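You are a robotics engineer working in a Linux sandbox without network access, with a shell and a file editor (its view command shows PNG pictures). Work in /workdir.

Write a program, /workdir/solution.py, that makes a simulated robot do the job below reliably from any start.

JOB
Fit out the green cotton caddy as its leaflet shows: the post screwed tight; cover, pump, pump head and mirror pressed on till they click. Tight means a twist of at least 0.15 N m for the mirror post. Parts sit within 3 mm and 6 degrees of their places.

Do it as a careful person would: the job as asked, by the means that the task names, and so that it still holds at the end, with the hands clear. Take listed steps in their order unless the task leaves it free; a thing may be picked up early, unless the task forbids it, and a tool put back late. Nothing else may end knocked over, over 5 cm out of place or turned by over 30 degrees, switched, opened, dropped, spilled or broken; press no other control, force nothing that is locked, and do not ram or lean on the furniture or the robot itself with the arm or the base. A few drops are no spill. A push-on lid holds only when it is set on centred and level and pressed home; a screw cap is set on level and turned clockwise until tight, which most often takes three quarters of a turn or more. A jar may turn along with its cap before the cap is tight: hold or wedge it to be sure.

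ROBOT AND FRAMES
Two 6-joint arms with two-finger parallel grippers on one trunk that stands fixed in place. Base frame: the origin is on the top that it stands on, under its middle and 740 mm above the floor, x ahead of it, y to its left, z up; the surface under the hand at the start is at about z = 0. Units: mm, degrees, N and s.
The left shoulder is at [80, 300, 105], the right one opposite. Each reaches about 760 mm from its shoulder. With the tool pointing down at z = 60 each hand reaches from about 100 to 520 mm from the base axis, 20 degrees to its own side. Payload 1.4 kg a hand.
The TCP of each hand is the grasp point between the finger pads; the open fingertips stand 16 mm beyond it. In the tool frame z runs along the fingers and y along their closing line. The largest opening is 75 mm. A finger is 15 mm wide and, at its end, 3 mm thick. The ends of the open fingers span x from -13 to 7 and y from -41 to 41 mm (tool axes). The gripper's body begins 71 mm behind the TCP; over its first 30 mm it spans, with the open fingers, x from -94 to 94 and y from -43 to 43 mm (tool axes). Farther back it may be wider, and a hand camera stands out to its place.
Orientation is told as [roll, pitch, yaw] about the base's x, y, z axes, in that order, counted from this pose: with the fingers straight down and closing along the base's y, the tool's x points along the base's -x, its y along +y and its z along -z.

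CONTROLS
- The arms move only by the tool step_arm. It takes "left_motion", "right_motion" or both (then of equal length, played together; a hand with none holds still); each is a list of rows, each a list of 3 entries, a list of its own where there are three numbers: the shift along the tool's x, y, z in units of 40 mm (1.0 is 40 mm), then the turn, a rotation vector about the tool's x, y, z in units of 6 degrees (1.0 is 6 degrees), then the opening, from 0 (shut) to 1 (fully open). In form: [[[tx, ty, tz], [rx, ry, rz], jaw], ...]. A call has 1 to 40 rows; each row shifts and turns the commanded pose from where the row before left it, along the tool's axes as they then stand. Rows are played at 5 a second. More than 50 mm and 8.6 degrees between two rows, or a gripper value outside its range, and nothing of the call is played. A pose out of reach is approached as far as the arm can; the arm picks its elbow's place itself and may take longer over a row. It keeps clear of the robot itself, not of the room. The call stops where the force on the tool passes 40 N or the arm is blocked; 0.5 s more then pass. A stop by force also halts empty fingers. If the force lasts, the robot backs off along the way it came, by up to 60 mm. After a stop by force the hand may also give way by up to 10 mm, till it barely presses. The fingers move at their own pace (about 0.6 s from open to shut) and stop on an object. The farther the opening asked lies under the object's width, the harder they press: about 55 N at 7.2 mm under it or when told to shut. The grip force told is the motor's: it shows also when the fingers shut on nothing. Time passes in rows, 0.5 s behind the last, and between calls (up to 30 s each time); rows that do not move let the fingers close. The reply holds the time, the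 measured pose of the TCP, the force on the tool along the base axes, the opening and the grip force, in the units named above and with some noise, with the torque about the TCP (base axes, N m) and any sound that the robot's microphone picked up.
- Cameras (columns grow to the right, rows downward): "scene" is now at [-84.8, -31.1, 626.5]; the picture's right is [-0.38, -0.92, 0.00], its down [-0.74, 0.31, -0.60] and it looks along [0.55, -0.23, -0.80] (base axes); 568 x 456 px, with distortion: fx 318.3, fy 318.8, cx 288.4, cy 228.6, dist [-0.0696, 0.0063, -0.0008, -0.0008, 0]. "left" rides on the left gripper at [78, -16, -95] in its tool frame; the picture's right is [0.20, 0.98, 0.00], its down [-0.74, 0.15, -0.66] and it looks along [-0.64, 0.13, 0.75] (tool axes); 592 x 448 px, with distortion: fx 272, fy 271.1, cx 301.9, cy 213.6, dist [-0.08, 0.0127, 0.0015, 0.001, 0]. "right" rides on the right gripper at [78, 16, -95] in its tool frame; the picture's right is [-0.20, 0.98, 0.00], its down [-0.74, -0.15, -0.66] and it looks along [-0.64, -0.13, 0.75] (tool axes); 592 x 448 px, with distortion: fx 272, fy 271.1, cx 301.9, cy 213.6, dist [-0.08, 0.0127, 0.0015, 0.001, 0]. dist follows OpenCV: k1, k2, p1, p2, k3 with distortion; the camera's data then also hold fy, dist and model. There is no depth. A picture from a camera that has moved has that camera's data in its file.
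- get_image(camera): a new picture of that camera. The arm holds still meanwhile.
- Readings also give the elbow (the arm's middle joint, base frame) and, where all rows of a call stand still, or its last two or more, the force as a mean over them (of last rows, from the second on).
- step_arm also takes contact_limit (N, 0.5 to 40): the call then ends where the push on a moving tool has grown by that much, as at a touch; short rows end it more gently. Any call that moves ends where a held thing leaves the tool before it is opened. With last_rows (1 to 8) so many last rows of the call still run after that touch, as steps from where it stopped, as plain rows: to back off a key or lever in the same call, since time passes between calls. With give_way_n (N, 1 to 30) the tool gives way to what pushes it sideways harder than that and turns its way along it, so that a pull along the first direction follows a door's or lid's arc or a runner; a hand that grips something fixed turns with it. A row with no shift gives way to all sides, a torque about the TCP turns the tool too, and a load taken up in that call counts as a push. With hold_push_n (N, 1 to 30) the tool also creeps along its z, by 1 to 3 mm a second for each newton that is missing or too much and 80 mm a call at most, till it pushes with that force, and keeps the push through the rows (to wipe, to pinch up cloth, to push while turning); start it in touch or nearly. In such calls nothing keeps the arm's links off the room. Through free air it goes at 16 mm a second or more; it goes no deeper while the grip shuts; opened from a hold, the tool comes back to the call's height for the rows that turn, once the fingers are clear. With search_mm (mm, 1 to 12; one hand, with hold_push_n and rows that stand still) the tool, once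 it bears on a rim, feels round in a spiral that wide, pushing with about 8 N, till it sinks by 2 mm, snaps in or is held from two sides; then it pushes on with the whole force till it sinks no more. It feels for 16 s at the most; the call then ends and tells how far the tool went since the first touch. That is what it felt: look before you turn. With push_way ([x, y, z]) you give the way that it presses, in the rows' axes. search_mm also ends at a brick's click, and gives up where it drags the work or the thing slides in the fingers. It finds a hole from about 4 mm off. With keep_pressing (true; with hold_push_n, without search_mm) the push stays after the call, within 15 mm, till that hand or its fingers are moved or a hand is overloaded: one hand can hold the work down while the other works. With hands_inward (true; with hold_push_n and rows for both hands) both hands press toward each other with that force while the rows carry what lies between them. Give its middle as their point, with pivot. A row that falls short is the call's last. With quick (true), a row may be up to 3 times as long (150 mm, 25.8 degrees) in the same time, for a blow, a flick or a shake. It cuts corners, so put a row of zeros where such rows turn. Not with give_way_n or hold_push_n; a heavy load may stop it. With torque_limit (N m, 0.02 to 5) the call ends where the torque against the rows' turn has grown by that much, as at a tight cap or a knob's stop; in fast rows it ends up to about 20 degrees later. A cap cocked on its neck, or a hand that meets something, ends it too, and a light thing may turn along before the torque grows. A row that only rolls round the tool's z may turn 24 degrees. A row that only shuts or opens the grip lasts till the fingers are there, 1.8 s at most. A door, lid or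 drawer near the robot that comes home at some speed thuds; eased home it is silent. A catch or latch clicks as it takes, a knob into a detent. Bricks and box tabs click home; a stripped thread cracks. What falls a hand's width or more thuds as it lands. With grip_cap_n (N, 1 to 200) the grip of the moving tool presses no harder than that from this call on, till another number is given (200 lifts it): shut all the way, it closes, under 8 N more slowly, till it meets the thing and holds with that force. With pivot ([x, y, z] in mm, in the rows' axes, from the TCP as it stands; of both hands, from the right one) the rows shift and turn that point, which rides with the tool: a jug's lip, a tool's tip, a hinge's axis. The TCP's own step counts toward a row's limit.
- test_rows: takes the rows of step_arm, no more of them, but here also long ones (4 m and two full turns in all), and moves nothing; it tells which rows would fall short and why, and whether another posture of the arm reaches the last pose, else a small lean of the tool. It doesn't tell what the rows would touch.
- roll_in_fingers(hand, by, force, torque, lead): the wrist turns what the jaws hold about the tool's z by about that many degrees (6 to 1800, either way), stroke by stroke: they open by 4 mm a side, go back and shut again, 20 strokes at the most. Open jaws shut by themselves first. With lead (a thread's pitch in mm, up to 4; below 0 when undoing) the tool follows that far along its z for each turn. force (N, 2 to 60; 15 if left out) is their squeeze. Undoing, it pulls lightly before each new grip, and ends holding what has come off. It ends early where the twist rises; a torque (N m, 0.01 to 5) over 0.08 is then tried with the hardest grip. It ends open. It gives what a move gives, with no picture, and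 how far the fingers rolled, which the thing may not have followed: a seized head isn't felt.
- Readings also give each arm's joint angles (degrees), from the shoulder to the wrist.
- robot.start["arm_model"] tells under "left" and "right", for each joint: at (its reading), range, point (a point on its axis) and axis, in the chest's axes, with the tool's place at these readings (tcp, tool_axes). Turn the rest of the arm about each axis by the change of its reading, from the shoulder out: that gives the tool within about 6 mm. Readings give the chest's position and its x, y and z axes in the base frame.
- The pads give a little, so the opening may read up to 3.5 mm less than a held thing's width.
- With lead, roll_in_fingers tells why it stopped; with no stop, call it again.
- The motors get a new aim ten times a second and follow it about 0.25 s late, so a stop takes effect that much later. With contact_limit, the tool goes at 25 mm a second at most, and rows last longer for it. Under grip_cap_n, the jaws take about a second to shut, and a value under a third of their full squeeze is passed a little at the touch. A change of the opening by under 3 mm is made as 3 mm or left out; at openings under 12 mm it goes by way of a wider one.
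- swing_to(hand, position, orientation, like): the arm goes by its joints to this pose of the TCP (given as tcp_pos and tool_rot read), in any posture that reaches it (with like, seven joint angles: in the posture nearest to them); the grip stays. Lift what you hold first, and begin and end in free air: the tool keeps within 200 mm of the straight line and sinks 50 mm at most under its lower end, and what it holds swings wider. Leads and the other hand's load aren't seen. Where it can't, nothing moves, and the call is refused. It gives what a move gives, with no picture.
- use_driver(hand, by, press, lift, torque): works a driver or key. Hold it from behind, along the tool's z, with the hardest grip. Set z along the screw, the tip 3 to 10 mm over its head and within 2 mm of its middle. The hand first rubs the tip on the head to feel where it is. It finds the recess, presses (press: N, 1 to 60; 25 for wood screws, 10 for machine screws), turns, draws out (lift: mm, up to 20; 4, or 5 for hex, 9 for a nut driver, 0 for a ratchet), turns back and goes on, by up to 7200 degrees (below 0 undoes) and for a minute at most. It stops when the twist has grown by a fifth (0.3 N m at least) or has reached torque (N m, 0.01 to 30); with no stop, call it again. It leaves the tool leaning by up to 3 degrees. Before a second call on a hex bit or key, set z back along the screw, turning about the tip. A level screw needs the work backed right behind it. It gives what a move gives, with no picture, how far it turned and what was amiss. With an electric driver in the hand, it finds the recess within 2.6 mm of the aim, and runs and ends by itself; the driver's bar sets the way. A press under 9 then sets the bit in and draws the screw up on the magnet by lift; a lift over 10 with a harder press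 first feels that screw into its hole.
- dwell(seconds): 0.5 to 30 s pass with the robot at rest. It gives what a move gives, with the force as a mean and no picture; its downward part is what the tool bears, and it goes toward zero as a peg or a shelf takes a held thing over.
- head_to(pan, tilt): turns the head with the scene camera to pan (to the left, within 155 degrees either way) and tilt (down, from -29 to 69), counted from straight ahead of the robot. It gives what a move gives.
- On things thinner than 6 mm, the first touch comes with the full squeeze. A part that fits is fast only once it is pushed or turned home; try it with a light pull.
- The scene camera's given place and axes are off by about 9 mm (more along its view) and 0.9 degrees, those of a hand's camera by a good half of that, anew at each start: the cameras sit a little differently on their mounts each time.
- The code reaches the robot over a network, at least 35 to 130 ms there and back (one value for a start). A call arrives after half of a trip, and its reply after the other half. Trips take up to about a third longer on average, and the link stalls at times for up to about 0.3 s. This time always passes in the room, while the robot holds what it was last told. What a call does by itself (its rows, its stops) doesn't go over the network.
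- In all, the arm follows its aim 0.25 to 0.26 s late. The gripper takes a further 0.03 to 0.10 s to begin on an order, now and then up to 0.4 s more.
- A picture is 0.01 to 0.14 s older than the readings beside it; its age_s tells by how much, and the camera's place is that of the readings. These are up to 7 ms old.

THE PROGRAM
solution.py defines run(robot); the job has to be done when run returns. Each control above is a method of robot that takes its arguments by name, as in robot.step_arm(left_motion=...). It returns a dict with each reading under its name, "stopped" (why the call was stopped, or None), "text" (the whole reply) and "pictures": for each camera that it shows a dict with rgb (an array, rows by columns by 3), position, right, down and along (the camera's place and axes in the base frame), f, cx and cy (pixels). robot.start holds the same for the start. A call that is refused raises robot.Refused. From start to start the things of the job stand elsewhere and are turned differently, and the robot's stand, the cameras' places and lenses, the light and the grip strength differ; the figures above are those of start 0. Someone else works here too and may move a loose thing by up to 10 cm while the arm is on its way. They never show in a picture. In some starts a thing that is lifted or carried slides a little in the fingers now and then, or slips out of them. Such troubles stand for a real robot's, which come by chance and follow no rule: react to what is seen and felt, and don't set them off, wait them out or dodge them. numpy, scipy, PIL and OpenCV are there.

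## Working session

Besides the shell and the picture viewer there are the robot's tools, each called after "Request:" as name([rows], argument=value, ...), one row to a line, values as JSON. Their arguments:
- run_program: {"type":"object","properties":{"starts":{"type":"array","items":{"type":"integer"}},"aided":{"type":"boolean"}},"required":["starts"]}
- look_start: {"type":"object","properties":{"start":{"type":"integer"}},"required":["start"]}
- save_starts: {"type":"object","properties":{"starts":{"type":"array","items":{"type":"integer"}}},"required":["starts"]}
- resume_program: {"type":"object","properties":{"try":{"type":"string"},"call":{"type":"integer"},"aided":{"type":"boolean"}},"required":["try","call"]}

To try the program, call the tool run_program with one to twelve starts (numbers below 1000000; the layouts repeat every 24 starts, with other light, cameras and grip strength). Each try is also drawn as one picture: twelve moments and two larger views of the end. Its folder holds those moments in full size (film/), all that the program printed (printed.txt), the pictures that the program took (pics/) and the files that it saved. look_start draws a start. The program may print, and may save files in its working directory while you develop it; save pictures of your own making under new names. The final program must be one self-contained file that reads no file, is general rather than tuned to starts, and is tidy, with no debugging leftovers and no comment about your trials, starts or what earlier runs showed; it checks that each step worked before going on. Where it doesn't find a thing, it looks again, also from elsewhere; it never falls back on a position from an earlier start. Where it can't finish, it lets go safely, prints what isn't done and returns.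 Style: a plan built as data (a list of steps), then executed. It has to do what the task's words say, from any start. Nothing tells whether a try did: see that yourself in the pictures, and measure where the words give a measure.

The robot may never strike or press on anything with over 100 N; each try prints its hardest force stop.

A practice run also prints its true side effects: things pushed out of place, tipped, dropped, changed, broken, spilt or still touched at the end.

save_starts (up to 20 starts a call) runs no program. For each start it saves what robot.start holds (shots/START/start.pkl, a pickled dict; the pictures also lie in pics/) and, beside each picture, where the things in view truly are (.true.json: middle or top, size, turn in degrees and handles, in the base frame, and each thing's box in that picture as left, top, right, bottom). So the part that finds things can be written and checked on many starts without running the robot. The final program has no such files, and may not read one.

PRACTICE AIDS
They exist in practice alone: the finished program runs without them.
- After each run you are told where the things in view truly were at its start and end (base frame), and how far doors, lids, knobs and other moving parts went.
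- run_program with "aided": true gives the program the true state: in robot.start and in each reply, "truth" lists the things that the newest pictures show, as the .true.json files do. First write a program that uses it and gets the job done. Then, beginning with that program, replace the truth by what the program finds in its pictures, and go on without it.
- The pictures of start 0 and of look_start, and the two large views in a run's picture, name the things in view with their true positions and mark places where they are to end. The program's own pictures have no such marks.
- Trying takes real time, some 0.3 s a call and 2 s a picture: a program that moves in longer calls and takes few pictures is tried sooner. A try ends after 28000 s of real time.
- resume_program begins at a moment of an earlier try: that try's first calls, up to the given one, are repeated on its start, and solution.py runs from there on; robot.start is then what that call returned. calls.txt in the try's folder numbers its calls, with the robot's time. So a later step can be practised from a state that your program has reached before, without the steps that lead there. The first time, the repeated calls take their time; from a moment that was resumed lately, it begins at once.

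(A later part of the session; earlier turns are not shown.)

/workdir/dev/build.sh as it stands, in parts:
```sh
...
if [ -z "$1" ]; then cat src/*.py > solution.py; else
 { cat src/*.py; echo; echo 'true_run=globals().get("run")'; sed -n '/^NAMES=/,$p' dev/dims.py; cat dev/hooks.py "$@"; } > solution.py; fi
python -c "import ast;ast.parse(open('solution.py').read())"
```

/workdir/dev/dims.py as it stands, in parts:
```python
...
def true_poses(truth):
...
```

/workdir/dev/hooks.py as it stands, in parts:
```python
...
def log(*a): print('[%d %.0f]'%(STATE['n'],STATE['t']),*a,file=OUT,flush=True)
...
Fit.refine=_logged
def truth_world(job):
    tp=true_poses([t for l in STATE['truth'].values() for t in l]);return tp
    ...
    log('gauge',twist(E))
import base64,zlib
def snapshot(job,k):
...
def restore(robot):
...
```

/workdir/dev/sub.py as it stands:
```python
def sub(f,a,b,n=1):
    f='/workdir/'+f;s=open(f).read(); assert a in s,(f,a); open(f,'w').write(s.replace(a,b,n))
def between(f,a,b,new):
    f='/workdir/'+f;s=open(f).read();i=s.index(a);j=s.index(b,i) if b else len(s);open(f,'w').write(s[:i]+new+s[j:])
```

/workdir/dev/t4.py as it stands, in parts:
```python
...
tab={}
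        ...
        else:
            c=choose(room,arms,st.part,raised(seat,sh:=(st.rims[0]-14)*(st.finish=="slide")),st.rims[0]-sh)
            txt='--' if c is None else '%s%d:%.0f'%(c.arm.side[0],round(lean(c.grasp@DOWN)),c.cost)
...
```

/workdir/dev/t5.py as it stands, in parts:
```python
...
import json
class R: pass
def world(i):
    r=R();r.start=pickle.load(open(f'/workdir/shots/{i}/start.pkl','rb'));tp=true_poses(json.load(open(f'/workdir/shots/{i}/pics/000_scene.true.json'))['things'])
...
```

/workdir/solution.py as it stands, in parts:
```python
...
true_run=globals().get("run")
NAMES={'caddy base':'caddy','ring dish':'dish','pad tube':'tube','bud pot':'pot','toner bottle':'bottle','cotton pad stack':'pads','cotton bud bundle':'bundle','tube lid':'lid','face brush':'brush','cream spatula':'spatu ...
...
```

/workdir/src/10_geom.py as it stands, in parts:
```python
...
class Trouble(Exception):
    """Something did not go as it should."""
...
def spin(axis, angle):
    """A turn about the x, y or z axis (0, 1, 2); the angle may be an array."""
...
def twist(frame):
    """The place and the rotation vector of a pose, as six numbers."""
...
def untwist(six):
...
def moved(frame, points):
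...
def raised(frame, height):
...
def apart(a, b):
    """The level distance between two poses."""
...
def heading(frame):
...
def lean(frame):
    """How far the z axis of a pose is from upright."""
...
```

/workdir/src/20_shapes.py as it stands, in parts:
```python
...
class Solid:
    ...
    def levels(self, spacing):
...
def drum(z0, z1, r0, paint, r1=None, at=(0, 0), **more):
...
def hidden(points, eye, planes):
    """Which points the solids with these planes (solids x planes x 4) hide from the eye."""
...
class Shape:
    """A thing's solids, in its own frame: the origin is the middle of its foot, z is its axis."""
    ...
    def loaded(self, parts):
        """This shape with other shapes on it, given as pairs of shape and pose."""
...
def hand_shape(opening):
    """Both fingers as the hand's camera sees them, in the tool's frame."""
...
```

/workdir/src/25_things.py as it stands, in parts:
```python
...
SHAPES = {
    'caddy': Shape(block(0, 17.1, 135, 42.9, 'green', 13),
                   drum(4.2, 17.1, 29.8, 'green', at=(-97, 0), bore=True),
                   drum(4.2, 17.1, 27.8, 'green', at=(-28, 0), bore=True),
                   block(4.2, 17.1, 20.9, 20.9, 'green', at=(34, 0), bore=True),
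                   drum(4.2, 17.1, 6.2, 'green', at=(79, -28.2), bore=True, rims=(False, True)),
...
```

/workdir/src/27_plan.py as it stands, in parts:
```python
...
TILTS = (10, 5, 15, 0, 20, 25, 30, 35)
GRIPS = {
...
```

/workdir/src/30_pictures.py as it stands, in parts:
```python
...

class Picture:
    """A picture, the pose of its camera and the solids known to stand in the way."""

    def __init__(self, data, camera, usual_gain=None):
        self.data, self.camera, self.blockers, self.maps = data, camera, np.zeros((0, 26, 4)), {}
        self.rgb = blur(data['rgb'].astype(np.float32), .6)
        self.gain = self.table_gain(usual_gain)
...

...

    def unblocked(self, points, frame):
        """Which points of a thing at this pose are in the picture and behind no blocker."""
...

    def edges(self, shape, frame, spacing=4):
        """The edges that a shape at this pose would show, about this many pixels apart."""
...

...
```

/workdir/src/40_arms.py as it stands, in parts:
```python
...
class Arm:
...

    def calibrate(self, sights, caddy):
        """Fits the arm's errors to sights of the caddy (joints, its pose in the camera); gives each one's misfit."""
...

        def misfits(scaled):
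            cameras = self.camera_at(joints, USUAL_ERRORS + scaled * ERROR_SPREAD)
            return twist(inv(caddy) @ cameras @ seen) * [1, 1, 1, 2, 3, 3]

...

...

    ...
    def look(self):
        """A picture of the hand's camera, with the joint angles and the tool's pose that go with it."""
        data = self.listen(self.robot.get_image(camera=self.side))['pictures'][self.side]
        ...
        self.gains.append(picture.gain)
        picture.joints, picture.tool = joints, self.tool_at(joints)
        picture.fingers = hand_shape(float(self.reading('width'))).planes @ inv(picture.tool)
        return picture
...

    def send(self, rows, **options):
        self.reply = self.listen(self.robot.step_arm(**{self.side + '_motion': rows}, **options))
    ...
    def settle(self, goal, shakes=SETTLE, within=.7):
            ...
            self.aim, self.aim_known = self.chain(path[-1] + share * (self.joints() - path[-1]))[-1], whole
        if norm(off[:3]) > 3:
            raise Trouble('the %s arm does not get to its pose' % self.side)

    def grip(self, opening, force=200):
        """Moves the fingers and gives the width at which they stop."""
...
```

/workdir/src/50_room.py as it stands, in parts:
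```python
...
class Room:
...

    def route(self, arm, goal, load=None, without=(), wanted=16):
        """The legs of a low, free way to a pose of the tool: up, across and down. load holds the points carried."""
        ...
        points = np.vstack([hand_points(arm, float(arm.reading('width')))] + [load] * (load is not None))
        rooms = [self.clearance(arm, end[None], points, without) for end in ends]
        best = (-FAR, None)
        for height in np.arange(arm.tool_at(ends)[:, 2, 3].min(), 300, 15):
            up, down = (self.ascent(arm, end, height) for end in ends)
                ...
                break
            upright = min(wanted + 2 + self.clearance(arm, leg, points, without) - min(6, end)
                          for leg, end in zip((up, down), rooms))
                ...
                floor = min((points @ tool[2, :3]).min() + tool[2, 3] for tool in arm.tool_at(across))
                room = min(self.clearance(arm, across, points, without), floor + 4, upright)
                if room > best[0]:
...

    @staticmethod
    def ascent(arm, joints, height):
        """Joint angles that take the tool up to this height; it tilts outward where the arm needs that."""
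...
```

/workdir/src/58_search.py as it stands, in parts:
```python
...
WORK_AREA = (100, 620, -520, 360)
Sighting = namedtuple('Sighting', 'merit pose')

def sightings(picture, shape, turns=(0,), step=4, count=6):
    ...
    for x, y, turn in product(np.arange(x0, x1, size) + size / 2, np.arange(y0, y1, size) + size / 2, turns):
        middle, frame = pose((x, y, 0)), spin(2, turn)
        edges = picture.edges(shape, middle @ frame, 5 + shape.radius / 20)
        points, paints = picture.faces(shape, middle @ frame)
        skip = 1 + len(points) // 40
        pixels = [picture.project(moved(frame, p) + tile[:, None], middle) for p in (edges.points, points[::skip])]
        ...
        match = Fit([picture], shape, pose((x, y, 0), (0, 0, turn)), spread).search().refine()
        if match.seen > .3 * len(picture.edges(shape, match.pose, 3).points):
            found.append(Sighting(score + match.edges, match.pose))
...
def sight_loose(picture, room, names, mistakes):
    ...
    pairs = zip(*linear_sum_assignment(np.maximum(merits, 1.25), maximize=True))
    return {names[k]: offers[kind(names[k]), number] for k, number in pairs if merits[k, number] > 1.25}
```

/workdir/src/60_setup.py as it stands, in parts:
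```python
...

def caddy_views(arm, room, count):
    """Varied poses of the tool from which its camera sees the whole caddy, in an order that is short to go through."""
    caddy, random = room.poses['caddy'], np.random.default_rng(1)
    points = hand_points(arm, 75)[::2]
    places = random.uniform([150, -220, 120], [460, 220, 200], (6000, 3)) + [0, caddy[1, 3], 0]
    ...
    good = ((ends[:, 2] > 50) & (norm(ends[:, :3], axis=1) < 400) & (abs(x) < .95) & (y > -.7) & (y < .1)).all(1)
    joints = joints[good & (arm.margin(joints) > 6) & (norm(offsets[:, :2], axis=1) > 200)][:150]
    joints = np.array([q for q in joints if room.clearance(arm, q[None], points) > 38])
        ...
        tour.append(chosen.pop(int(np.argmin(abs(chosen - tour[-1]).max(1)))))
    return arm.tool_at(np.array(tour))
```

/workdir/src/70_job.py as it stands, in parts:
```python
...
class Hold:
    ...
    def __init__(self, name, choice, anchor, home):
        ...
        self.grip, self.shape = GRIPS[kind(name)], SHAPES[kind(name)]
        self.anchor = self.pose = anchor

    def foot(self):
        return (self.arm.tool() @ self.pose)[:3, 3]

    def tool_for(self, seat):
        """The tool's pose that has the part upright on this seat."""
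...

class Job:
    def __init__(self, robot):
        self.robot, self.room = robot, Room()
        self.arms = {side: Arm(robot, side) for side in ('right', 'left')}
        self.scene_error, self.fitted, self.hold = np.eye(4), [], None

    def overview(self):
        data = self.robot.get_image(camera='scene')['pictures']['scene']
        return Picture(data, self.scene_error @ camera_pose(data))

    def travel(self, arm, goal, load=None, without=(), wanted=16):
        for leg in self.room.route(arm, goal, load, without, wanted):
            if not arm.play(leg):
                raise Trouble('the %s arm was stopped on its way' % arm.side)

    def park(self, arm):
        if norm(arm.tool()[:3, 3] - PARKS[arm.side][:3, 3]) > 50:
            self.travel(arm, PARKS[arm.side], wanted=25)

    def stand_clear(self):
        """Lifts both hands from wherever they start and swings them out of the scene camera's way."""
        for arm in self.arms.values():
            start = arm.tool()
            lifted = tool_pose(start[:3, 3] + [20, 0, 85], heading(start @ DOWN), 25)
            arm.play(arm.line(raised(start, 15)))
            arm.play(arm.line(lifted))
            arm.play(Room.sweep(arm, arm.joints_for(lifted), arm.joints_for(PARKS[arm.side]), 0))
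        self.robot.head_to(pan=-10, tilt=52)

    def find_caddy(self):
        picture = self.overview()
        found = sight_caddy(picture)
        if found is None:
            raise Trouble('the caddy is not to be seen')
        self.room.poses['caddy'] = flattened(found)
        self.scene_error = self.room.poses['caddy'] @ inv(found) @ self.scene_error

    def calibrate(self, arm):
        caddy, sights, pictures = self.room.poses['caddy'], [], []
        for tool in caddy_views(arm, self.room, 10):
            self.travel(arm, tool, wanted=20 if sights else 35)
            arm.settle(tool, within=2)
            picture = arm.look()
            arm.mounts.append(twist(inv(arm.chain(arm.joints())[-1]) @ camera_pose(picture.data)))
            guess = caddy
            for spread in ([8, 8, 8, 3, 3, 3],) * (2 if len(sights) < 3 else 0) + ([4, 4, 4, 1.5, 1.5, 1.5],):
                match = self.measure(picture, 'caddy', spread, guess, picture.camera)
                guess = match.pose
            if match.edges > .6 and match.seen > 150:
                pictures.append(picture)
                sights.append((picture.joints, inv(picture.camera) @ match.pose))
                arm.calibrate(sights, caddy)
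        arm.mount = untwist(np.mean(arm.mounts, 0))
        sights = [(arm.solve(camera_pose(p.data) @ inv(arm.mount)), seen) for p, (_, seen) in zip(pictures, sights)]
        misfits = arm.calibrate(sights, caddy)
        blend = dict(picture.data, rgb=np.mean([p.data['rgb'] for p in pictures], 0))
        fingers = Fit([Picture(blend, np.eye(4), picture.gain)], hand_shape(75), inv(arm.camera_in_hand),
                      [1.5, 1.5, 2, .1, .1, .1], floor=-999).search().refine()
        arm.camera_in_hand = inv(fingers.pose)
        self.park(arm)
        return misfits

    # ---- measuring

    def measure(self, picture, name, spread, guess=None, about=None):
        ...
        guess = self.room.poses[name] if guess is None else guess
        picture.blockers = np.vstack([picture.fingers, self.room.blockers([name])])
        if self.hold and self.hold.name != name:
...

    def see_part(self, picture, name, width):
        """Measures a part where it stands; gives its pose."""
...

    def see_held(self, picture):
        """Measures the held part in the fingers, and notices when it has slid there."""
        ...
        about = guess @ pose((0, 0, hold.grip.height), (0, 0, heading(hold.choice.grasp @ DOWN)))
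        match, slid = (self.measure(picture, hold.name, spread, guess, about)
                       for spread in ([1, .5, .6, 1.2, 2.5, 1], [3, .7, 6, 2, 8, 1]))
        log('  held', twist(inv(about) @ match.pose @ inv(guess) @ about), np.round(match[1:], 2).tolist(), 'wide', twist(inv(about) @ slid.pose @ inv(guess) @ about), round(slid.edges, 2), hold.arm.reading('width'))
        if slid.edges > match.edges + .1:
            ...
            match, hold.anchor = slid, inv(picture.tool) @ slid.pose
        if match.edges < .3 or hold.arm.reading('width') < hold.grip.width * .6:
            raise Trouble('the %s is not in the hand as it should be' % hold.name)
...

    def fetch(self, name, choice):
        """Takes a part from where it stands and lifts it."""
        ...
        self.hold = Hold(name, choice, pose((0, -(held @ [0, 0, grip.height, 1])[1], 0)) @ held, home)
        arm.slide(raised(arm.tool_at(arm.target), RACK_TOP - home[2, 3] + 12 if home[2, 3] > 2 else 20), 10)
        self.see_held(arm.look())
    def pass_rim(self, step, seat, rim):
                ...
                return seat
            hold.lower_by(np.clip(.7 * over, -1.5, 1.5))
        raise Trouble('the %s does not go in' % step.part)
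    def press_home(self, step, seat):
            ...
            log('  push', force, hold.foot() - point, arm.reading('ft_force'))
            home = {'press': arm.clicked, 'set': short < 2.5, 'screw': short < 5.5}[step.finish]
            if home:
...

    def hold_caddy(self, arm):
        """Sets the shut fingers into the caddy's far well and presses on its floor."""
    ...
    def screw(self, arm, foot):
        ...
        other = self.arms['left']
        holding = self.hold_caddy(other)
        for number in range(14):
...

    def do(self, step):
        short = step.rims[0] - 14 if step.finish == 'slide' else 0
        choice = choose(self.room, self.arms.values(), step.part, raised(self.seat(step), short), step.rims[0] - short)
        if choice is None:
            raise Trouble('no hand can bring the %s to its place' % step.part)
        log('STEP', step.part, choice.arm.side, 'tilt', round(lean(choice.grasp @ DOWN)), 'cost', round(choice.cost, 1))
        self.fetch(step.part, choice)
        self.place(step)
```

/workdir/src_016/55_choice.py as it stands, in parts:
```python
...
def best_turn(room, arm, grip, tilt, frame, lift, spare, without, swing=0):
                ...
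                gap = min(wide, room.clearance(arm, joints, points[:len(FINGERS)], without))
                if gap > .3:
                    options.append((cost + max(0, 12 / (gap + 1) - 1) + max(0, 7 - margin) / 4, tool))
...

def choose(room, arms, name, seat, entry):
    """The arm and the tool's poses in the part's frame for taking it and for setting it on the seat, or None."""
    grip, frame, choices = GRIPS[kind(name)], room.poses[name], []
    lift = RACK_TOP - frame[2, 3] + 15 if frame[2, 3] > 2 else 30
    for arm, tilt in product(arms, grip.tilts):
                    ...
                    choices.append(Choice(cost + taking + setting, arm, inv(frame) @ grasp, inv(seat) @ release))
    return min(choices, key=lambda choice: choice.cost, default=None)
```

View /workdir/v/s.png

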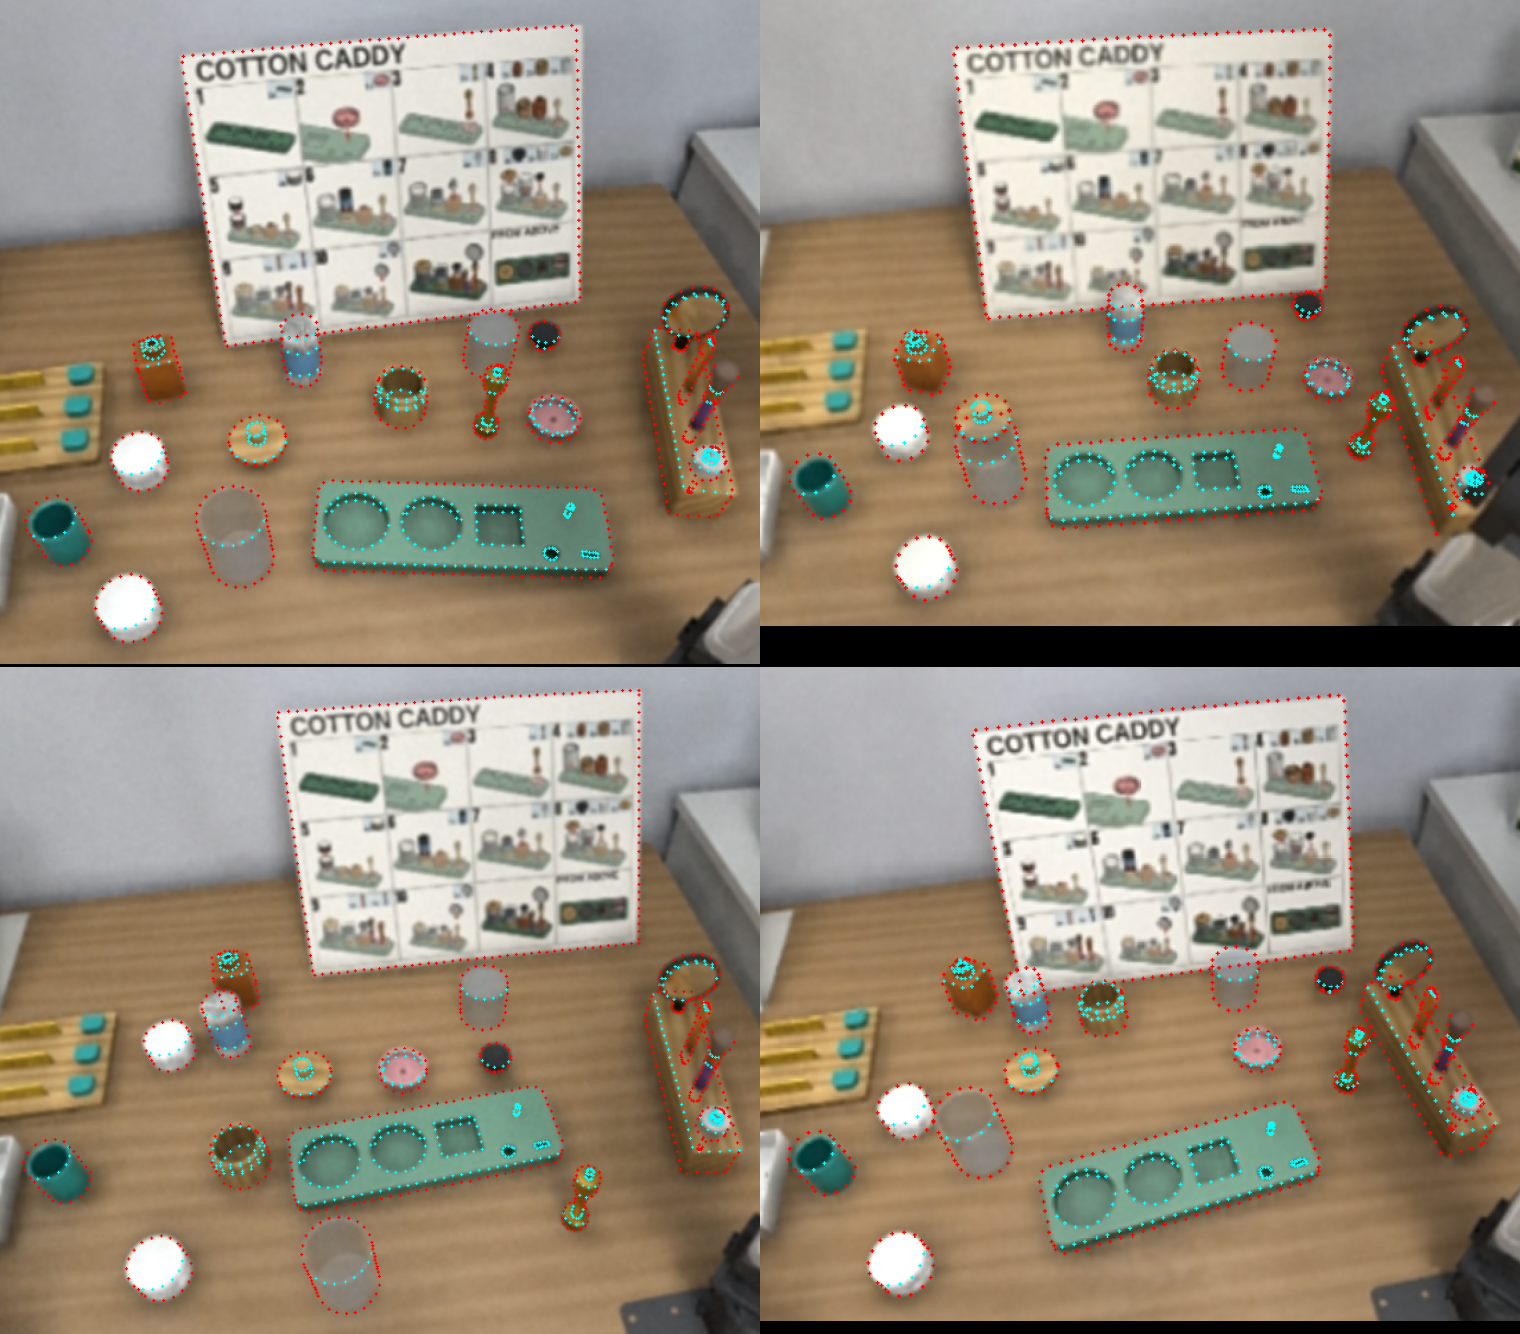

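```bash
cd /workdir; cat > /tmp/e.py <<'E'
exec(open('/workdir/dev/sub.py').read())
f='src/58_search.py'
sub(f,"""        middle, frame = pose((x, y, 0)), spin(2, turn)
""","""        middle, frame = pose((x, y, 0)), spin(2, turn)
        if not picture.covers(tile[::19], middle).any():
            continue
""")
sub(f,"""        if match.seen > .3 * len(picture.edges(shape, match.pose, 3).points):""","""        if match.seen > max(15, .3 * len(picture.edges(shape, match.pose, 3).points)):""")
sub(f,"return {names[k]: offers[kind(names[k]), number] for k,","return {names[k]: offers[kind(names[k]), number].pose for k,")
sub(f,"Sighting = namedtuple","LOOSE = [step.part for step in PLAN if step.part not in RACK_SEATS] + ['cup']\nSighting = namedtuple")
f='src/30_pictures.py'
between(f,"    def unblocked(self","    def edges(self, shape",'''    def covers(self, points, frame):
        """Which points of a thing at this pose are in the picture."""
        pixels, ahead = self.project(points, frame), moved(inv(self.camera) @ frame, points)[:, 2] > 20
        return ahead & ((pixels > 4) & (pixels < np.array(self.rgb.shape[1::-1]) - 5)).all(1)

    def unblocked(self, points, frame):
        return self.covers(points, frame) & ~hidden(moved(frame, points), self.camera[:3, 3], self.blockers)

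''')
sub(f,"""class Picture:
    \"\"\"A picture, the pose of its camera and the solids known to stand in the way.\"\"\"""","""class Picture:
    \"\"\"A picture, the pose of its camera and the solids in the way: the robot's own, and all that are known.\"\"\"""")
sub(f,"""        self.data, self.camera, self.blockers, self.maps = data, camera, np.zeros((0, 26, 4)), {}
""","""        self.data, self.camera, self.maps = data, camera, {}
        self.own = self.blockers = np.zeros((0, 26, 4))
""")
f='src/40_arms.py'
sub(f,"picture.fingers = hand_shape(","picture.own = hand_shape(")
between(f,"        if norm(off[:3]) > 3:","    def grip(","\n")
sub(f,'''    def send(self, rows''','''    def clears_robot(self, joints):
        """Whether the robot lets the hand, with open fingers, come this near to its own body."""
        shift = twist(inv(self.aim) @ self.chain(joints)[-1])
        reply = self.robot.test_rows(**{self.side + '_motion': [[list(shift[:3] / 40), list(shift[3:] / 6), 1]]})
        return 'no clear posture' not in reply['text']

    def send(self, rows''')
f='src/50_room.py'
sub(f,"for height in np.arange(arm.tool_at(ends)[:, 2, 3].min(), 300, 15):","""levels = arm.tool_at(ends)[:, 2, 3]
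        for height in np.arange(levels[1] if load is None else levels.min(), 300, 15):""")
f='src/55_choice.py'
sub(f,"if gap > .3:","""near = apart(tool, arm.foot) < 240 or apart(tool, np.eye(4)) < 260
                if gap > .3 and (not near or arm.clears_robot(arm.joints_for(raised(tool, -4)))):""")
f='src/60_setup.py'
sub(f,'"""Varied poses of the tool from which its camera sees','"""Varied joint angles at which the hand\'s camera sees')
sub(f,"joints[good & (arm.margin(joints) > 6) &","joints[good & (arm.margin(joints) > 6) & (joints[:, 2] > 45) &")
sub(f,"return arm.tool_at(np.array(tour))","return tour")
sub(f,"\n\n\ndef caddy_views","""
HEAD_VIEWS = ((-10, 52), (12, 58), (-28, 55))
LOOKOUTS = {'left': [tool_pose((250, 170, 230), -10, 35), tool_pose((250, 170, 230), 170, -5)],
            'right': [tool_pose((250, -170, 230), 10, 35), tool_pose((250, -170, 230), -170, -5)]}


def caddy_views""")
f='src/70_job.py'
between(f,"class Job:","    def calibrate(self",'''class Job:
    def __init__(self, robot):
        self.robot, self.room = robot, Room()
        self.arms = {side: Arm(robot, side) for side in ('right', 'left')}
        self.scene_error, self.calibrated = np.eye(4), False
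        self.fitted, self.misses, self.hold = [], [], None

    def travel(self, arm, goal, load=None, wanted=16):
        for leg in self.room.route(arm, goal, load, wanted):
            if not arm.play(leg):
                raise Trouble('the %s arm was stopped on its way' % arm.side)

    def park(self, arm):
        if apart(arm.tool(), PARKS[arm.side]) > 50:
            self.travel(arm, PARKS[arm.side], wanted=25)

    # ---- getting ready

    def get_ready(self):
        for arm in self.arms.values():
            start = arm.tool()
            lifted = tool_pose(start[:3, 3] + [20, 0, 85], heading(start @ DOWN), 25)
            arm.play(arm.line(raised(start, 15)))
            arm.play(arm.line(lifted))
            arm.play(Room.sweep(arm, arm.joints_for(lifted), arm.joints_for(PARKS[arm.side]), 0))
        self.survey()
        for arm in self.arms.values():
            self.persist(self.calibrate, arm)
        self.calibrated = True
        if self.missing():
            self.survey()

    def missing(self):
        return [step.part for step in PLAN if step.part not in self.room.poses]

    def lookouts(self):
        """Pictures of the table, from one place after another."""
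        for pan, tilt in HEAD_VIEWS:
            self.robot.head_to(pan=pan, tilt=tilt)
            data = self.robot.get_image(camera='scene')['pictures']['scene']
            picture = Picture(data, camera_pose(data) @ self.scene_error)
            picture.own = np.vstack([arm.planes() for arm in self.arms.values()])
            if self.find_caddy(picture):
                self.scene_error = inv(camera_pose(data)) @ picture.camera
                yield picture
        for arm in self.arms.values() if self.calibrated else ():
            for lookout in LOOKOUTS[arm.side]:
                self.travel(arm, lookout, wanted=40)
                yield arm.look()
            self.park(arm)

    def find_caddy(self, picture):
        """Finds the caddy in a scene picture, and by it corrects the pose of that picture's camera."""
        poses, picture.blockers = self.room.poses, picture.own
        parts = [(SHAPES[kind(name)], inv(poses['caddy']) @ poses[name]) for name in self.fitted]
        found = sight_caddy(picture, SHAPES['caddy'].loaded(parts))
        if found is not None:
            known = poses.setdefault('caddy', flattened(found))
            if apart(found, known) > 6 or abs(heading(inv(known) @ found)) > 2:
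                self.move_caddy(flattened(found))
            picture.camera = poses['caddy'] @ inv(found) @ picture.camera
        return found is not None

    def survey(self):
        """Finds everything that is not yet fitted, looking on from elsewhere while a part is missing."""
        poses = self.room.poses
        loose = [name for name in LOOSE if name not in self.fitted]
        before = {name: poses.pop(name) for name in loose if name in poses}
        mistakes = [(name, frame) for name, frame in self.misses
                    if sum(name == other and apart(frame, again) < 15 for other, again in self.misses) > 1]
        for picture in self.lookouts():
            self.find_stands(picture)
            picture.blockers = np.vstack([picture.own, self.room.blockers()])
            for name, frame in sight_loose(picture, self.room, [n for n in loose if n not in poses], mistakes).items():
                poses[name] = before[name] if name in before and apart(before[name], frame) < 6 else frame
            log('SURVEY missing', self.missing(), survey_errors(self))
            if not self.missing():
                break
        if 'caddy' not in poses:
            raise Trouble('the caddy is not to be seen')

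    def find_stands(self, picture):
        """Finds the leaflet, and the rack with the parts that stand in it."""
        poses, picture.blockers = self.room.poses, picture.own
        rack = SHAPES['rack'].loaded([(SHAPES[name], seat) for name, seat in RACK_SEATS.items()])
        for name, shape, turns, step in (('leaflet', SHAPES['leaflet'], np.arange(-12, 13, 6), 10),
                                         ('rack', rack, np.arange(-36, 37, 8), 6)):
            found = [] if name in poses else sightings(picture, shape, turns, step, 3)
            if found and found[0].merit > 1.1:
                poses[name] = found[0].pose
                if name == 'rack':
                    poses.update({part: poses[name] @ seat for part, seat in RACK_SEATS.items()})

''')
between(f,"    def calibrate(self","    # ---- measuring",'''    def calibrate(self, arm):
        """Finds an arm's errors from sights of the caddy, and the place of its fingers in its camera."""
        caddy, pictures, seen = self.room.poses['caddy'], [], []
        arm.grip(75)
        for joints in caddy_views(arm, self.room, 10):
            self.travel(arm, arm.tool_at(joints), wanted=20 if seen else 35)
            arm.settle(arm.tool_at(joints), within=2)
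            picture, guess = arm.look(), caddy
            arm.mounts.append(twist(inv(arm.chain(arm.joints())[-1]) @ camera_pose(picture.data)))
            for spread in [[8, 8, 8, 3, 3, 3]] * (2 if len(seen) < 3 else 0) + [[4, 4, 4, 1.5, 1.5, 1.5]]:
                match = self.measure(picture, 'caddy', spread, guess, picture.camera)
                guess = match.pose
            if match.edges > .6 and match.seen > 150:
                pictures.append(picture.data)
                seen.append(inv(picture.camera) @ match.pose)
                misfits = arm.calibrate(pictures, seen, caddy)
        self.park(arm)
        log(arm.side, 'misfits', misfits)
        if len(seen) < 7 or (misfits < 3).sum() < 7:
            raise Trouble('the %s hand does not see the caddy where it should' % arm.side)
        blend = dict(picture.data, rgb=np.mean([data['rgb'] for data in pictures], 0))
        fingers = Fit([Picture(blend, np.eye(4), picture.gain)], hand_shape(75), inv(arm.camera_in_hand),
                      [1.5, 1.5, 2, .1, .1, .1], floor=-999).search().refine()
        arm.camera_in_hand = inv(fingers.pose)

''')
sub(f,"picture.fingers,","picture.own,")
between(f,"    def see_part(self","    def see_held",'''    def see_part(self, picture, name, width, least):
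        """Measures a part where it stands; gives its pose, or None if less than this share of its edges shows."""
        frame, leaning = self.room.poses[name], 4 * (name in ('brush', 'spatula'))
        flat = name != 'cup' and GRIPS[kind(name)].turns is not None
        turns = (0, -30, 30) if name == 'bottle' and width > 3 else (0,)
        match = max((self.measure(picture, name, [width, width, .6, leaning, leaning, 1.5 * width * flat],
                                  frame @ spin(2, turn)) for turn in turns), key=lambda match: match.edges)
        log('  part', name, twist(inv(frame) @ match.pose), np.round(match[1:], 2).tolist())
        if match.edges > least and match.seen > 30:
            self.room.poses[name] = raised(match.pose, frame[2, 3] - match.pose[2, 3])
            return match.pose

''')
sub(f,"""        match, slid = (self.measure(picture, hold.name, spread, guess, about)
                       for spread in ([1, .5, .6, 1.2, 2.5, 1], [3, .7, 6, 2, 8, 1]))
""","""        edge_on = hold.grip.width < 6
        match, slid = (self.measure(picture, hold.name, spread, guess, about)
                       for spread in ([1, .5, .6, 1.2, 2.5, 1], [3, .7, .6 if edge_on else 6, 2, 8, 1]))
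""")
between(f,"    def fetch(self","        arm.slide(raised(arm.tool_at(arm.target), RACK",'''    def approach(self, step):
        """Brings a hand over the step's part and measures it and its neighbours there; gives the grasp to use."""
        name, poses = step.part, self.room.poses
        if name not in poses:
            raise Trouble('the %s is not to be seen' % name)
        hover = None
        for _ in range(3):
            choice = choose(self.room, self.arms.values(), step, self.seat(step))
            log('STEP' if hover is None else ' replan', step.part, choice.arm.side, 'tilt', round(lean(choice.grasp @ DOWN)), 'cost', round(choice.cost, 1))
            arm, grasp = choice.arm, poses[name] @ choice.grasp
            if hover is not None and apart(hover, grasp) < 8 and norm(twist(inv(hover) @ grasp)[3:]) < 8:
                break
            for other in self.arms.values():
                if other is not arm:
                    self.park(other)
            arm.grip(GRIPS[kind(name)].width + SPARE)
            hover = raised(grasp, self.headroom(arm, grasp, name))
            self.travel(arm, hover)
            picture = arm.look()
            for other in poses:
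                if other in LOOSE + list(RACK_SEATS) and other not in self.fitted + [name] and apart(poses[other], grasp) < 120:
                    self.see_part(picture, other, 3, .5)
            if all(self.see_part(picture, name, width, least) is None for width, least in ((5, .33), (12, .45))):
                self.misses.append((kind(name), poses[name]))
                raise Trouble('the %s is not where it was' % name)
        return choice

    def fetch(self, name, choice):
        """Takes a part from under the hand and lifts it."""
        arm, grip, poses = choice.arm, GRIPS[kind(name)], self.room.poses
        for height in (self.headroom(arm, poses[name] @ choice.grasp, name) - 8, 0):
            arm.slide(raised(poses[name] @ choice.grasp, height))
            picture = arm.look()
            seen = self.see_part(picture, name, 1.5, .4)
        held = inv(picture.tool) @ (poses[name] if seen is None else seen)
        log('  grasp off', twist(inv(choice.grasp) @ inv(held)))
        if norm((held @ choice.grasp)[:3, 3]) > 6:
            raise Trouble('the hand does not get down to the %s' % name)
        width = arm.shut(grip.force)
        log('  width', width, arm.reading('grip_force'))
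        if not grip.width * .6 < width < grip.width + 3:
            raise Trouble('the fingers did not close on the %s' % name)
        home = poses.pop(name)
        self.hold = Hold(name, choice, pose((0, -(held @ [0, 0, grip.height, 1])[1], 0)) @ held, home)
''')
sub(f,"hold.lower_by(np.clip(.7 * over, -1.5, 1.5))","hold.lower_by(np.clip(.7 * over, -1.5, 3))")
sub(f,"'set': short < 2.5,","'set': short < 2.5 or force == 9 and short < step.rims[-1] - 6,")
between(f,"    def hold_caddy(self","    @staticmethod\n    def stroke",'''    def hold_caddy(self, arm, post):
        """Sets the shut fingers into the caddy's far well and presses on its floor, clear of the hand on the post."""
        spot = self.room.poses['caddy'] @ pose((-100, 0, 4))
        self.room.poses['swing'] = post
        try:
            options = [(cost + (30 - tilt) / 10, tool) for tilt in range(30, 0, -5)
                       for cost, tool in [best_turn(self.room, arm, PRESSER, tilt, spot, 30, 0, ['caddy'])]]
            tool = min(options, key=lambda option: option[0])[1]
            if tool is None:
                raise Trouble('the %s hand cannot hold the caddy' % arm.side)
            arm.grip(0, 20)
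            self.travel(arm, raised(tool, 30))
        finally:
            del self.room.poses['swing']
        arm.slide(tool)
        arm.push(spot[:3, 3], [4, 8, 10, 10])
        log('  holding', lean(tool @ DOWN), heading(tool @ DOWN), arm.reading('ft_force'))
        return tool

''')
sub(f,"holding = self.hold_caddy(other)","holding = self.hold_caddy(other, pose(foot))")
between(f,"    def do(self, step):",None,'''    def do(self, step):
        self.fetch(step.part, self.approach(step))
        self.place(step)

    # ---- when something goes wrong

    def put_back(self):
        """Returns the held part to where it came from."""
        hold, arm = self.hold, self.hold.arm
        tool = hold.home @ inv(hold.pose)
        self.travel(arm, raised(tool, hold.lift), hold.load(), wanted=12)
        arm.settle(raised(tool, hold.lift - 8), GENTLE)
        arm.slide(tool, 4)
        self.let_go(hold.home, SPARE)

    def stand_back(self):
        """Empties the hands and takes them out of the way."""
        if self.hold and self.hold.lost():
            self.hold = None
        if self.hold:
            self.put_back()
        for arm in self.arms.values():
            if arm.reading('grip_force') > 2:
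                arm.grip(arm.reading('width') + SPARE)
            self.park(arm)

    def persist(self, action, subject):
        """Does something; after a trouble it stands back, looks at everything anew and tries again."""
        for _ in range(ATTEMPTS - 1):
            try:
                return action(subject)
            except Trouble as trouble:
                log('TROUBLE', trouble)
                print('Trying again: %s.' % trouble)
                self.stand_back()
                self.survey()
        action(subject)


def run(robot):
    job = Job(robot)
    try:
        job.get_ready()
        for step in PLAN:
            job.persist(job.do, step)
    except (Trouble, robot.Refused) as trouble:
        undone = [step.part for step in PLAN if step.part not in job.fitted]
        print('Not fitted: %s (%s).' % (', '.join(undone), trouble))
    try:
        job.stand_back()
    except (Trouble, robot.Refused) as trouble:
        print('The hands are not clear: %s.' % trouble)
''')
sub(f,"        self.anchor = self.pose = anchor\n","""        self.anchor = self.pose = anchor
        self.lift = RACK_TOP - home[2, 3] + 12 if home[2, 3] > 2 else 20

    def lost(self):
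        return self.arm.reading('width') < self.grip.width * .6
""")
sub(f,"RACK_TOP - home[2, 3] + 12 if home[2, 3] > 2 else 20), 10)","self.hold.lift), 10)")
sub(f,"hold.arm.reading('width') < hold.grip.width * .6:","hold.lost():")
sub(f,"PECKS =","ATTEMPTS = 5\nPRESSER = Grip(0, 0, 16, 20, None, TILTS)      # the shut fingers, pressing with their tips\nPECKS =")
sub('src/25_things.py',"    'cup':","    'swing': Shape(drum(125, 300, 105, 'black')),       # the room that a hand needs to turn the post\n    'cup':")
f='src/50_room.py'
sub(f,"def route(self, arm, goal, load=None, without=(), wanted=16):","def route(self, arm, goal, load, wanted):")
sub(f,"self.clearance(arm, end[None], points, without)","self.clearance(arm, end[None], points)")
sub(f,"self.clearance(arm, leg, points, without)","self.clearance(arm, leg, points)")
sub(f,"self.clearance(arm, across, points, without)","self.clearance(arm, across, points)")
f='src/40_arms.py'
between(f,"    def calibrate(self","        def misfits",'''    def calibrate(self, pictures, seen, caddy):
        """Fits the arm's errors to pictures of the caddy and its poses in their cameras; gives each one's misfit."""
        self.mount = untwist(np.mean(self.mounts, 0))
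        joints = self.solve(np.array([camera_pose(data) for data in pictures]) @ inv(self.mount))

''')
sub(f,"cameras @ seen)","cameras @ np.array(seen))")
sub(f,"picture.joints, picture.tool = joints, self.tool_at(joints)","picture.tool = self.tool_at(joints)")
sub(f,"with the joint angles and the tool's pose that go with it","with the tool's pose that goes with it")
f='src/55_choice.py'
between(f,"def choose(","    lift = RACK",'''def choose(room, arms, step, seat):
    """The arm and the tool's poses in the part's frame for taking a step's part and for setting it on the seat."""
    name, short = step.part, step.rims[0] - 14 if step.finish == 'slide' else 0
    grip, frame, seat, entry, choices = GRIPS[kind(name)], room.poses[name], raised(seat, short), step.rims[0] - short, []
''')
sub(f,"    return min(choices, key=lambda choice: choice.cost, default=None)","""    if not choices:
        raise Trouble('no hand can bring the %s to its place' % name)
    return min(choices, key=lambda choice: choice.cost)""")
f='dev/hooks.py'
between(f,"def truth_world","import base64",'''def survey_errors(job):
    tp=true_poses(STATE['last'] or [])
    if 'caddy' not in dict(tp):return {n:T[:2,3].round().tolist() for n,T in job.room.poses.items()}
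    E=job.room.poses['caddy']@inv(dict(tp)['caddy'])
    return ' '.join('%s %.0f'%(n[:4],min([apart(F,E@T) for k,T in tp if k==kind(n)],default=-1)) for n,F in job.room.poses.items())
''')
open('/workdir/dev/x3.py','w').write('''_do=Job.do
def _logged_do(job,step):
    STATE['quiet']=[a for a,v in NAMES.items() if v==kind(step.part)][0];k=PLAN.index(step)
    if k not in LOG.get('snaps',{}):snapshot(job,k)
    _do(job,step)
    tp=true_poses(STATE['last'] or []);C=dict(tp).get('caddy')
    if C is not None: log('  true',[(twist(inv(C)@T)[:3],t['tilt']) for (n,T),t in zip(tp,[t for t in STATE['last'] if t['name'] in NAMES]) if n==kind(step.part)])
Job.do=_logged_do
def main(robot):
    job,first=restore(robot)
    if job is None:return true_run(robot)
    for step in PLAN[first:globals().get('LAST',15)]:job.persist(job.do,step)
    job.stand_back()
''')
between('dev/t4.py',"            c=choose(","        tab.set","""            try:c=choose(room,arms,st,seat)
            except Trouble:c=None
            txt='--' if c is None else '%s%d:%.0f'%(c.arm.side[0],round(lean(c.grasp@DOWN)),c.cost)
""")
sub('dev/t4.py','class R: pass',"class R:\n    def test_rows(s,**k):return dict(text='')")
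sub('dev/t5.py','class R: pass',"class R:\n    def test_rows(s,**k):return dict(text='')")
E
python /tmp/e.py; cd dev; python - <<'E'
from t5 import *
r,room,arms=world(3)
for a in arms:
    for T in LOOKOUTS[a.side]+[tool_pose((250,170*np.sign(a.foot[1,3]),z),y*np.sign(a.foot[1,3]),t) for z,y,t in((200,-100,10),(200,-90,20),(210,-120,10),(200,-80,30))]:print(a.side,a.margin(a.joints_for(T)).round(),a.joints_for(T).round(),(T@a.camera_in_hand)[:3,2:].T.round(1).tolist())
E
```

```text
right 18.0 [ 42. -23. 101.  70. 107.  27.] [[1.0, 0.0, -0.2], [131.0, -174.5, 262.7]]
right -31.0 [  41.  -16.   94.   96.   92. -149.] [[-0.6, 0.0, -0.8], [321.1, -173.9, 330.9]]
right -1.0 [ 37.  -6.  91.  89.  81. -62.] [[-0.0, 0.8, -0.6], [250.2, -264.5, 279.5]]
right 5.0 [ 31. -10.  95.  83.  72. -58.] [[0.1, 0.9, -0.5], [233.8, -275.5, 262.1]]
right -7.0 [ 38.  -5.  88.  95.  80. -82.] [[-0.3, 0.7, -0.6], [282.5, -258.7, 289.5]]
right 12.0 [ 25. -17. 102.  76.  65. -51.] [[0.3, 0.9, -0.3], [214.1, -280.1, 242.8]]
left 18.0 [-41. -23. 101.  70.  73. -27.] [[1.0, -0.0, -0.2], [130.0, 173.7, 260.0]]
left -31.0 [-41. -16.  94.  96.  88. 149.] [[-0.6, -0.0, -0.8], [323.6, 174.4, 329.4]]
left -1.0 [-37.  -6.  91.  89. 100.  63.] [[-0.0, -0.8, -0.6], [249.6, 266.5, 277.4]]
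left 4.0 [-30. -10.  95.  84. 108.  58.] [[0.1, -0.9, -0.5], [232.9, 277.0, 259.7]]
left -7.0 [-37.  -5.  88.  95. 101.  83.] [[-0.3, -0.7, -0.6], [282.6, 260.8, 287.4]]
left 12.0 [-25. -17. 102.  76. 115.  51.] [[0.3, -0.9, -0.3], [213.0, 281.0, 240.3]]
```

```bash
cd /workdir; cat > /tmp/e.py <<'E'
exec(open('/workdir/dev/sub.py').read())
between('src/60_setup.py',"LOOKOUTS =","def caddy_views","""LOOKOUTS = {side: [tool_pose((220, 190 * sign, 185), -10 * sign, 12), tool_pose((330, 230 * sign, 185), -95 * sign, 8)]
            for side, sign in (('left', 1), ('right', -1))}


""")
E
python /tmp/e.py; cd dev; python - <<'E'
from t5 import *
r,room,arms=world(3)
for a in arms:
    for T in LOOKOUTS[a.side]:print(a.side,a.margin(a.joints_for(T)).round(),a.joints_for(T).round(),(T@a.camera_in_hand)[:3,2:].T.round(1).tolist())
E
cd ..; python dev/t4.py | cut -c1-150; dev/build.sh dev/x3.py; python -m pyflakes solution.py 2>&1 | head
```

```text
right 7.0 [ 33. -16. 103.  81.  94.  23.] [[0.8, 0.0, -0.6], [122.8, -190.7, 261.2]]
right 0.0 [ 19.   4.  85.  88.  82. -76.] [[0.1, 0.8, -0.7], [321.7, -321.3, 267.7]]
left 7.0 [-33. -16. 103.  81.  86. -23.] [[0.8, -0.0, -0.6], [120.9, 190.1, 259.0]]
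left 0.0 [-18.   4.  85.  88.  98.  77.] [[0.1, -0.8, -0.7], [321.0, 323.4, 265.7]]
8.880978345870972
dish     r5:3   r0:4   r5:3   r5:3   r5:3   r0:3   r5:3   r10:3  r10:3  r0:4   r10:3  r10:3  r10:3  r5:3   r5:3   r5:3   r5:3   r5:3   r10:3  r10:3 
post     r0:2   r0:2   r0:2   r0:2   r0:2   r0:2   r0:2   r0:3   r0:2   r0:2   r0:3   r0:2   r0:2   r0:2   r0:2   r0:2   r0:2   r0:2   r0:2   r0:2  
pot      r5:3   r5:3   l5:3   l15:4  l10:4  r5:3   l5:3   r10:4  l5:3   r5:3   r10:4  l5:3   r10:4  l10:4  l10:4  r5:3   l20:5  r15:4  r10:4  l5:3  
bottle   l25:5  l25:4  l20:4  l15:4  l20:4  l20:5  l15:4  l15:4  l15:4  r30:6  l15:4  l15:4  l15:4  l20:4  l20:4  l25:4  l15:4  l20:4  l20:4  l15:3 
tube     r10:2  r10:2  l10:2  l10:2  l10:2  l10:2  l10:2  l10:2  l10:2  r10:2  l10:2  l10:2  l10:2  l10:2  l10:2  r10:2  l10:2  l10:2  l10:2  l5:2  
pads 1   l10:5  r5:4   l5:5   l5:5   l5:4   l10:5  l5:5   l5:4   l5:4   r5:5   l0:4   l5:5   l5:4   l5:5   l5:5   l10:5  l5:4   l5:5   l5:4   l5:4  
pads 2   l10:5  l10:5  l5:5   l5:4   l5:4   r15:6  l5:4   l5:4   l5:4   l10:5  l5:4   l5:4   l5:4   l5:4   l5:4   l10:5  l5:4   l5:4   l5:4   l5:4  
bundle   r20:4  r10:3  l10:3  l10:3  l10:3  r10:3  l10:3  l15:3  l10:3  r15:3  l10:2  l20:4  l10:3  l10:3  l10:3  l15:4  l10:3  l10:3  l10:3  l15:3 
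pump     r15:6  ?      r15:8  r15:7  r15:6  ?      r15:6  r15:7  r15:7  r0:5   r15:7  r15:7  r15:7  r15:6  r0:8   ?      r15:6  r15:7  r15:7  r15:7 
cover    r10:2  r10:2  r10:2  r10:2  r10:2  r10:2  r10:2  r10:3  r10:3  r10:2  r10:2  r10:2  r10:2  r10:2  r10:3  r10:3  r10:2  r10:3  r10:2  r10:2 
head     r10:2  r10:2  r5:2   r5:2   r10:2  r5:2   r10:2  r10:2  r10:2  r10:2  r5:2   r10:2  r10:2  r10:2  r5:2   r10:2  r10:2  r10:2  r5:3   r5:3  
lid      l10:3  l10:3  l5:3   l5:3   l5:2   l10:3  l5:2   l5:3   l5:2   l10:3  l5:3   l5:2   l5:2   l5:3   l5:2   l10:3  l5:3   l5:3   l5:3   l5:2  
spatula  r10:3  r10:3  r10:3  r10:3  r10:3  r10:4  r10:2  r10:3  r10:2  r10:4  r10:3  r10:3  r10:3  r10:3  r10:3  r5:4   r10:2  r10:3  r10:3  r10:3 
brush    r10:2  ?      r10:2  r10:1  r10:2  r10:2  r10:2  r10:2  r10:2  ?      r10:2  r10:1  r10:2  r10:2  r10:1  ?      r10:1  r10:2  r10:2  r10:2 
mirror   r10:2  r10:2  r10:2  r10:2  r10:3  r10:2  r10:3  r10:3  r10:5  r10:2  r10:2  r10:2  r10:3  r10:3  r10:2  r10:2  r10:4  r10:3  r10:3  r10:2 
python3.13: No module named pyflakes
```

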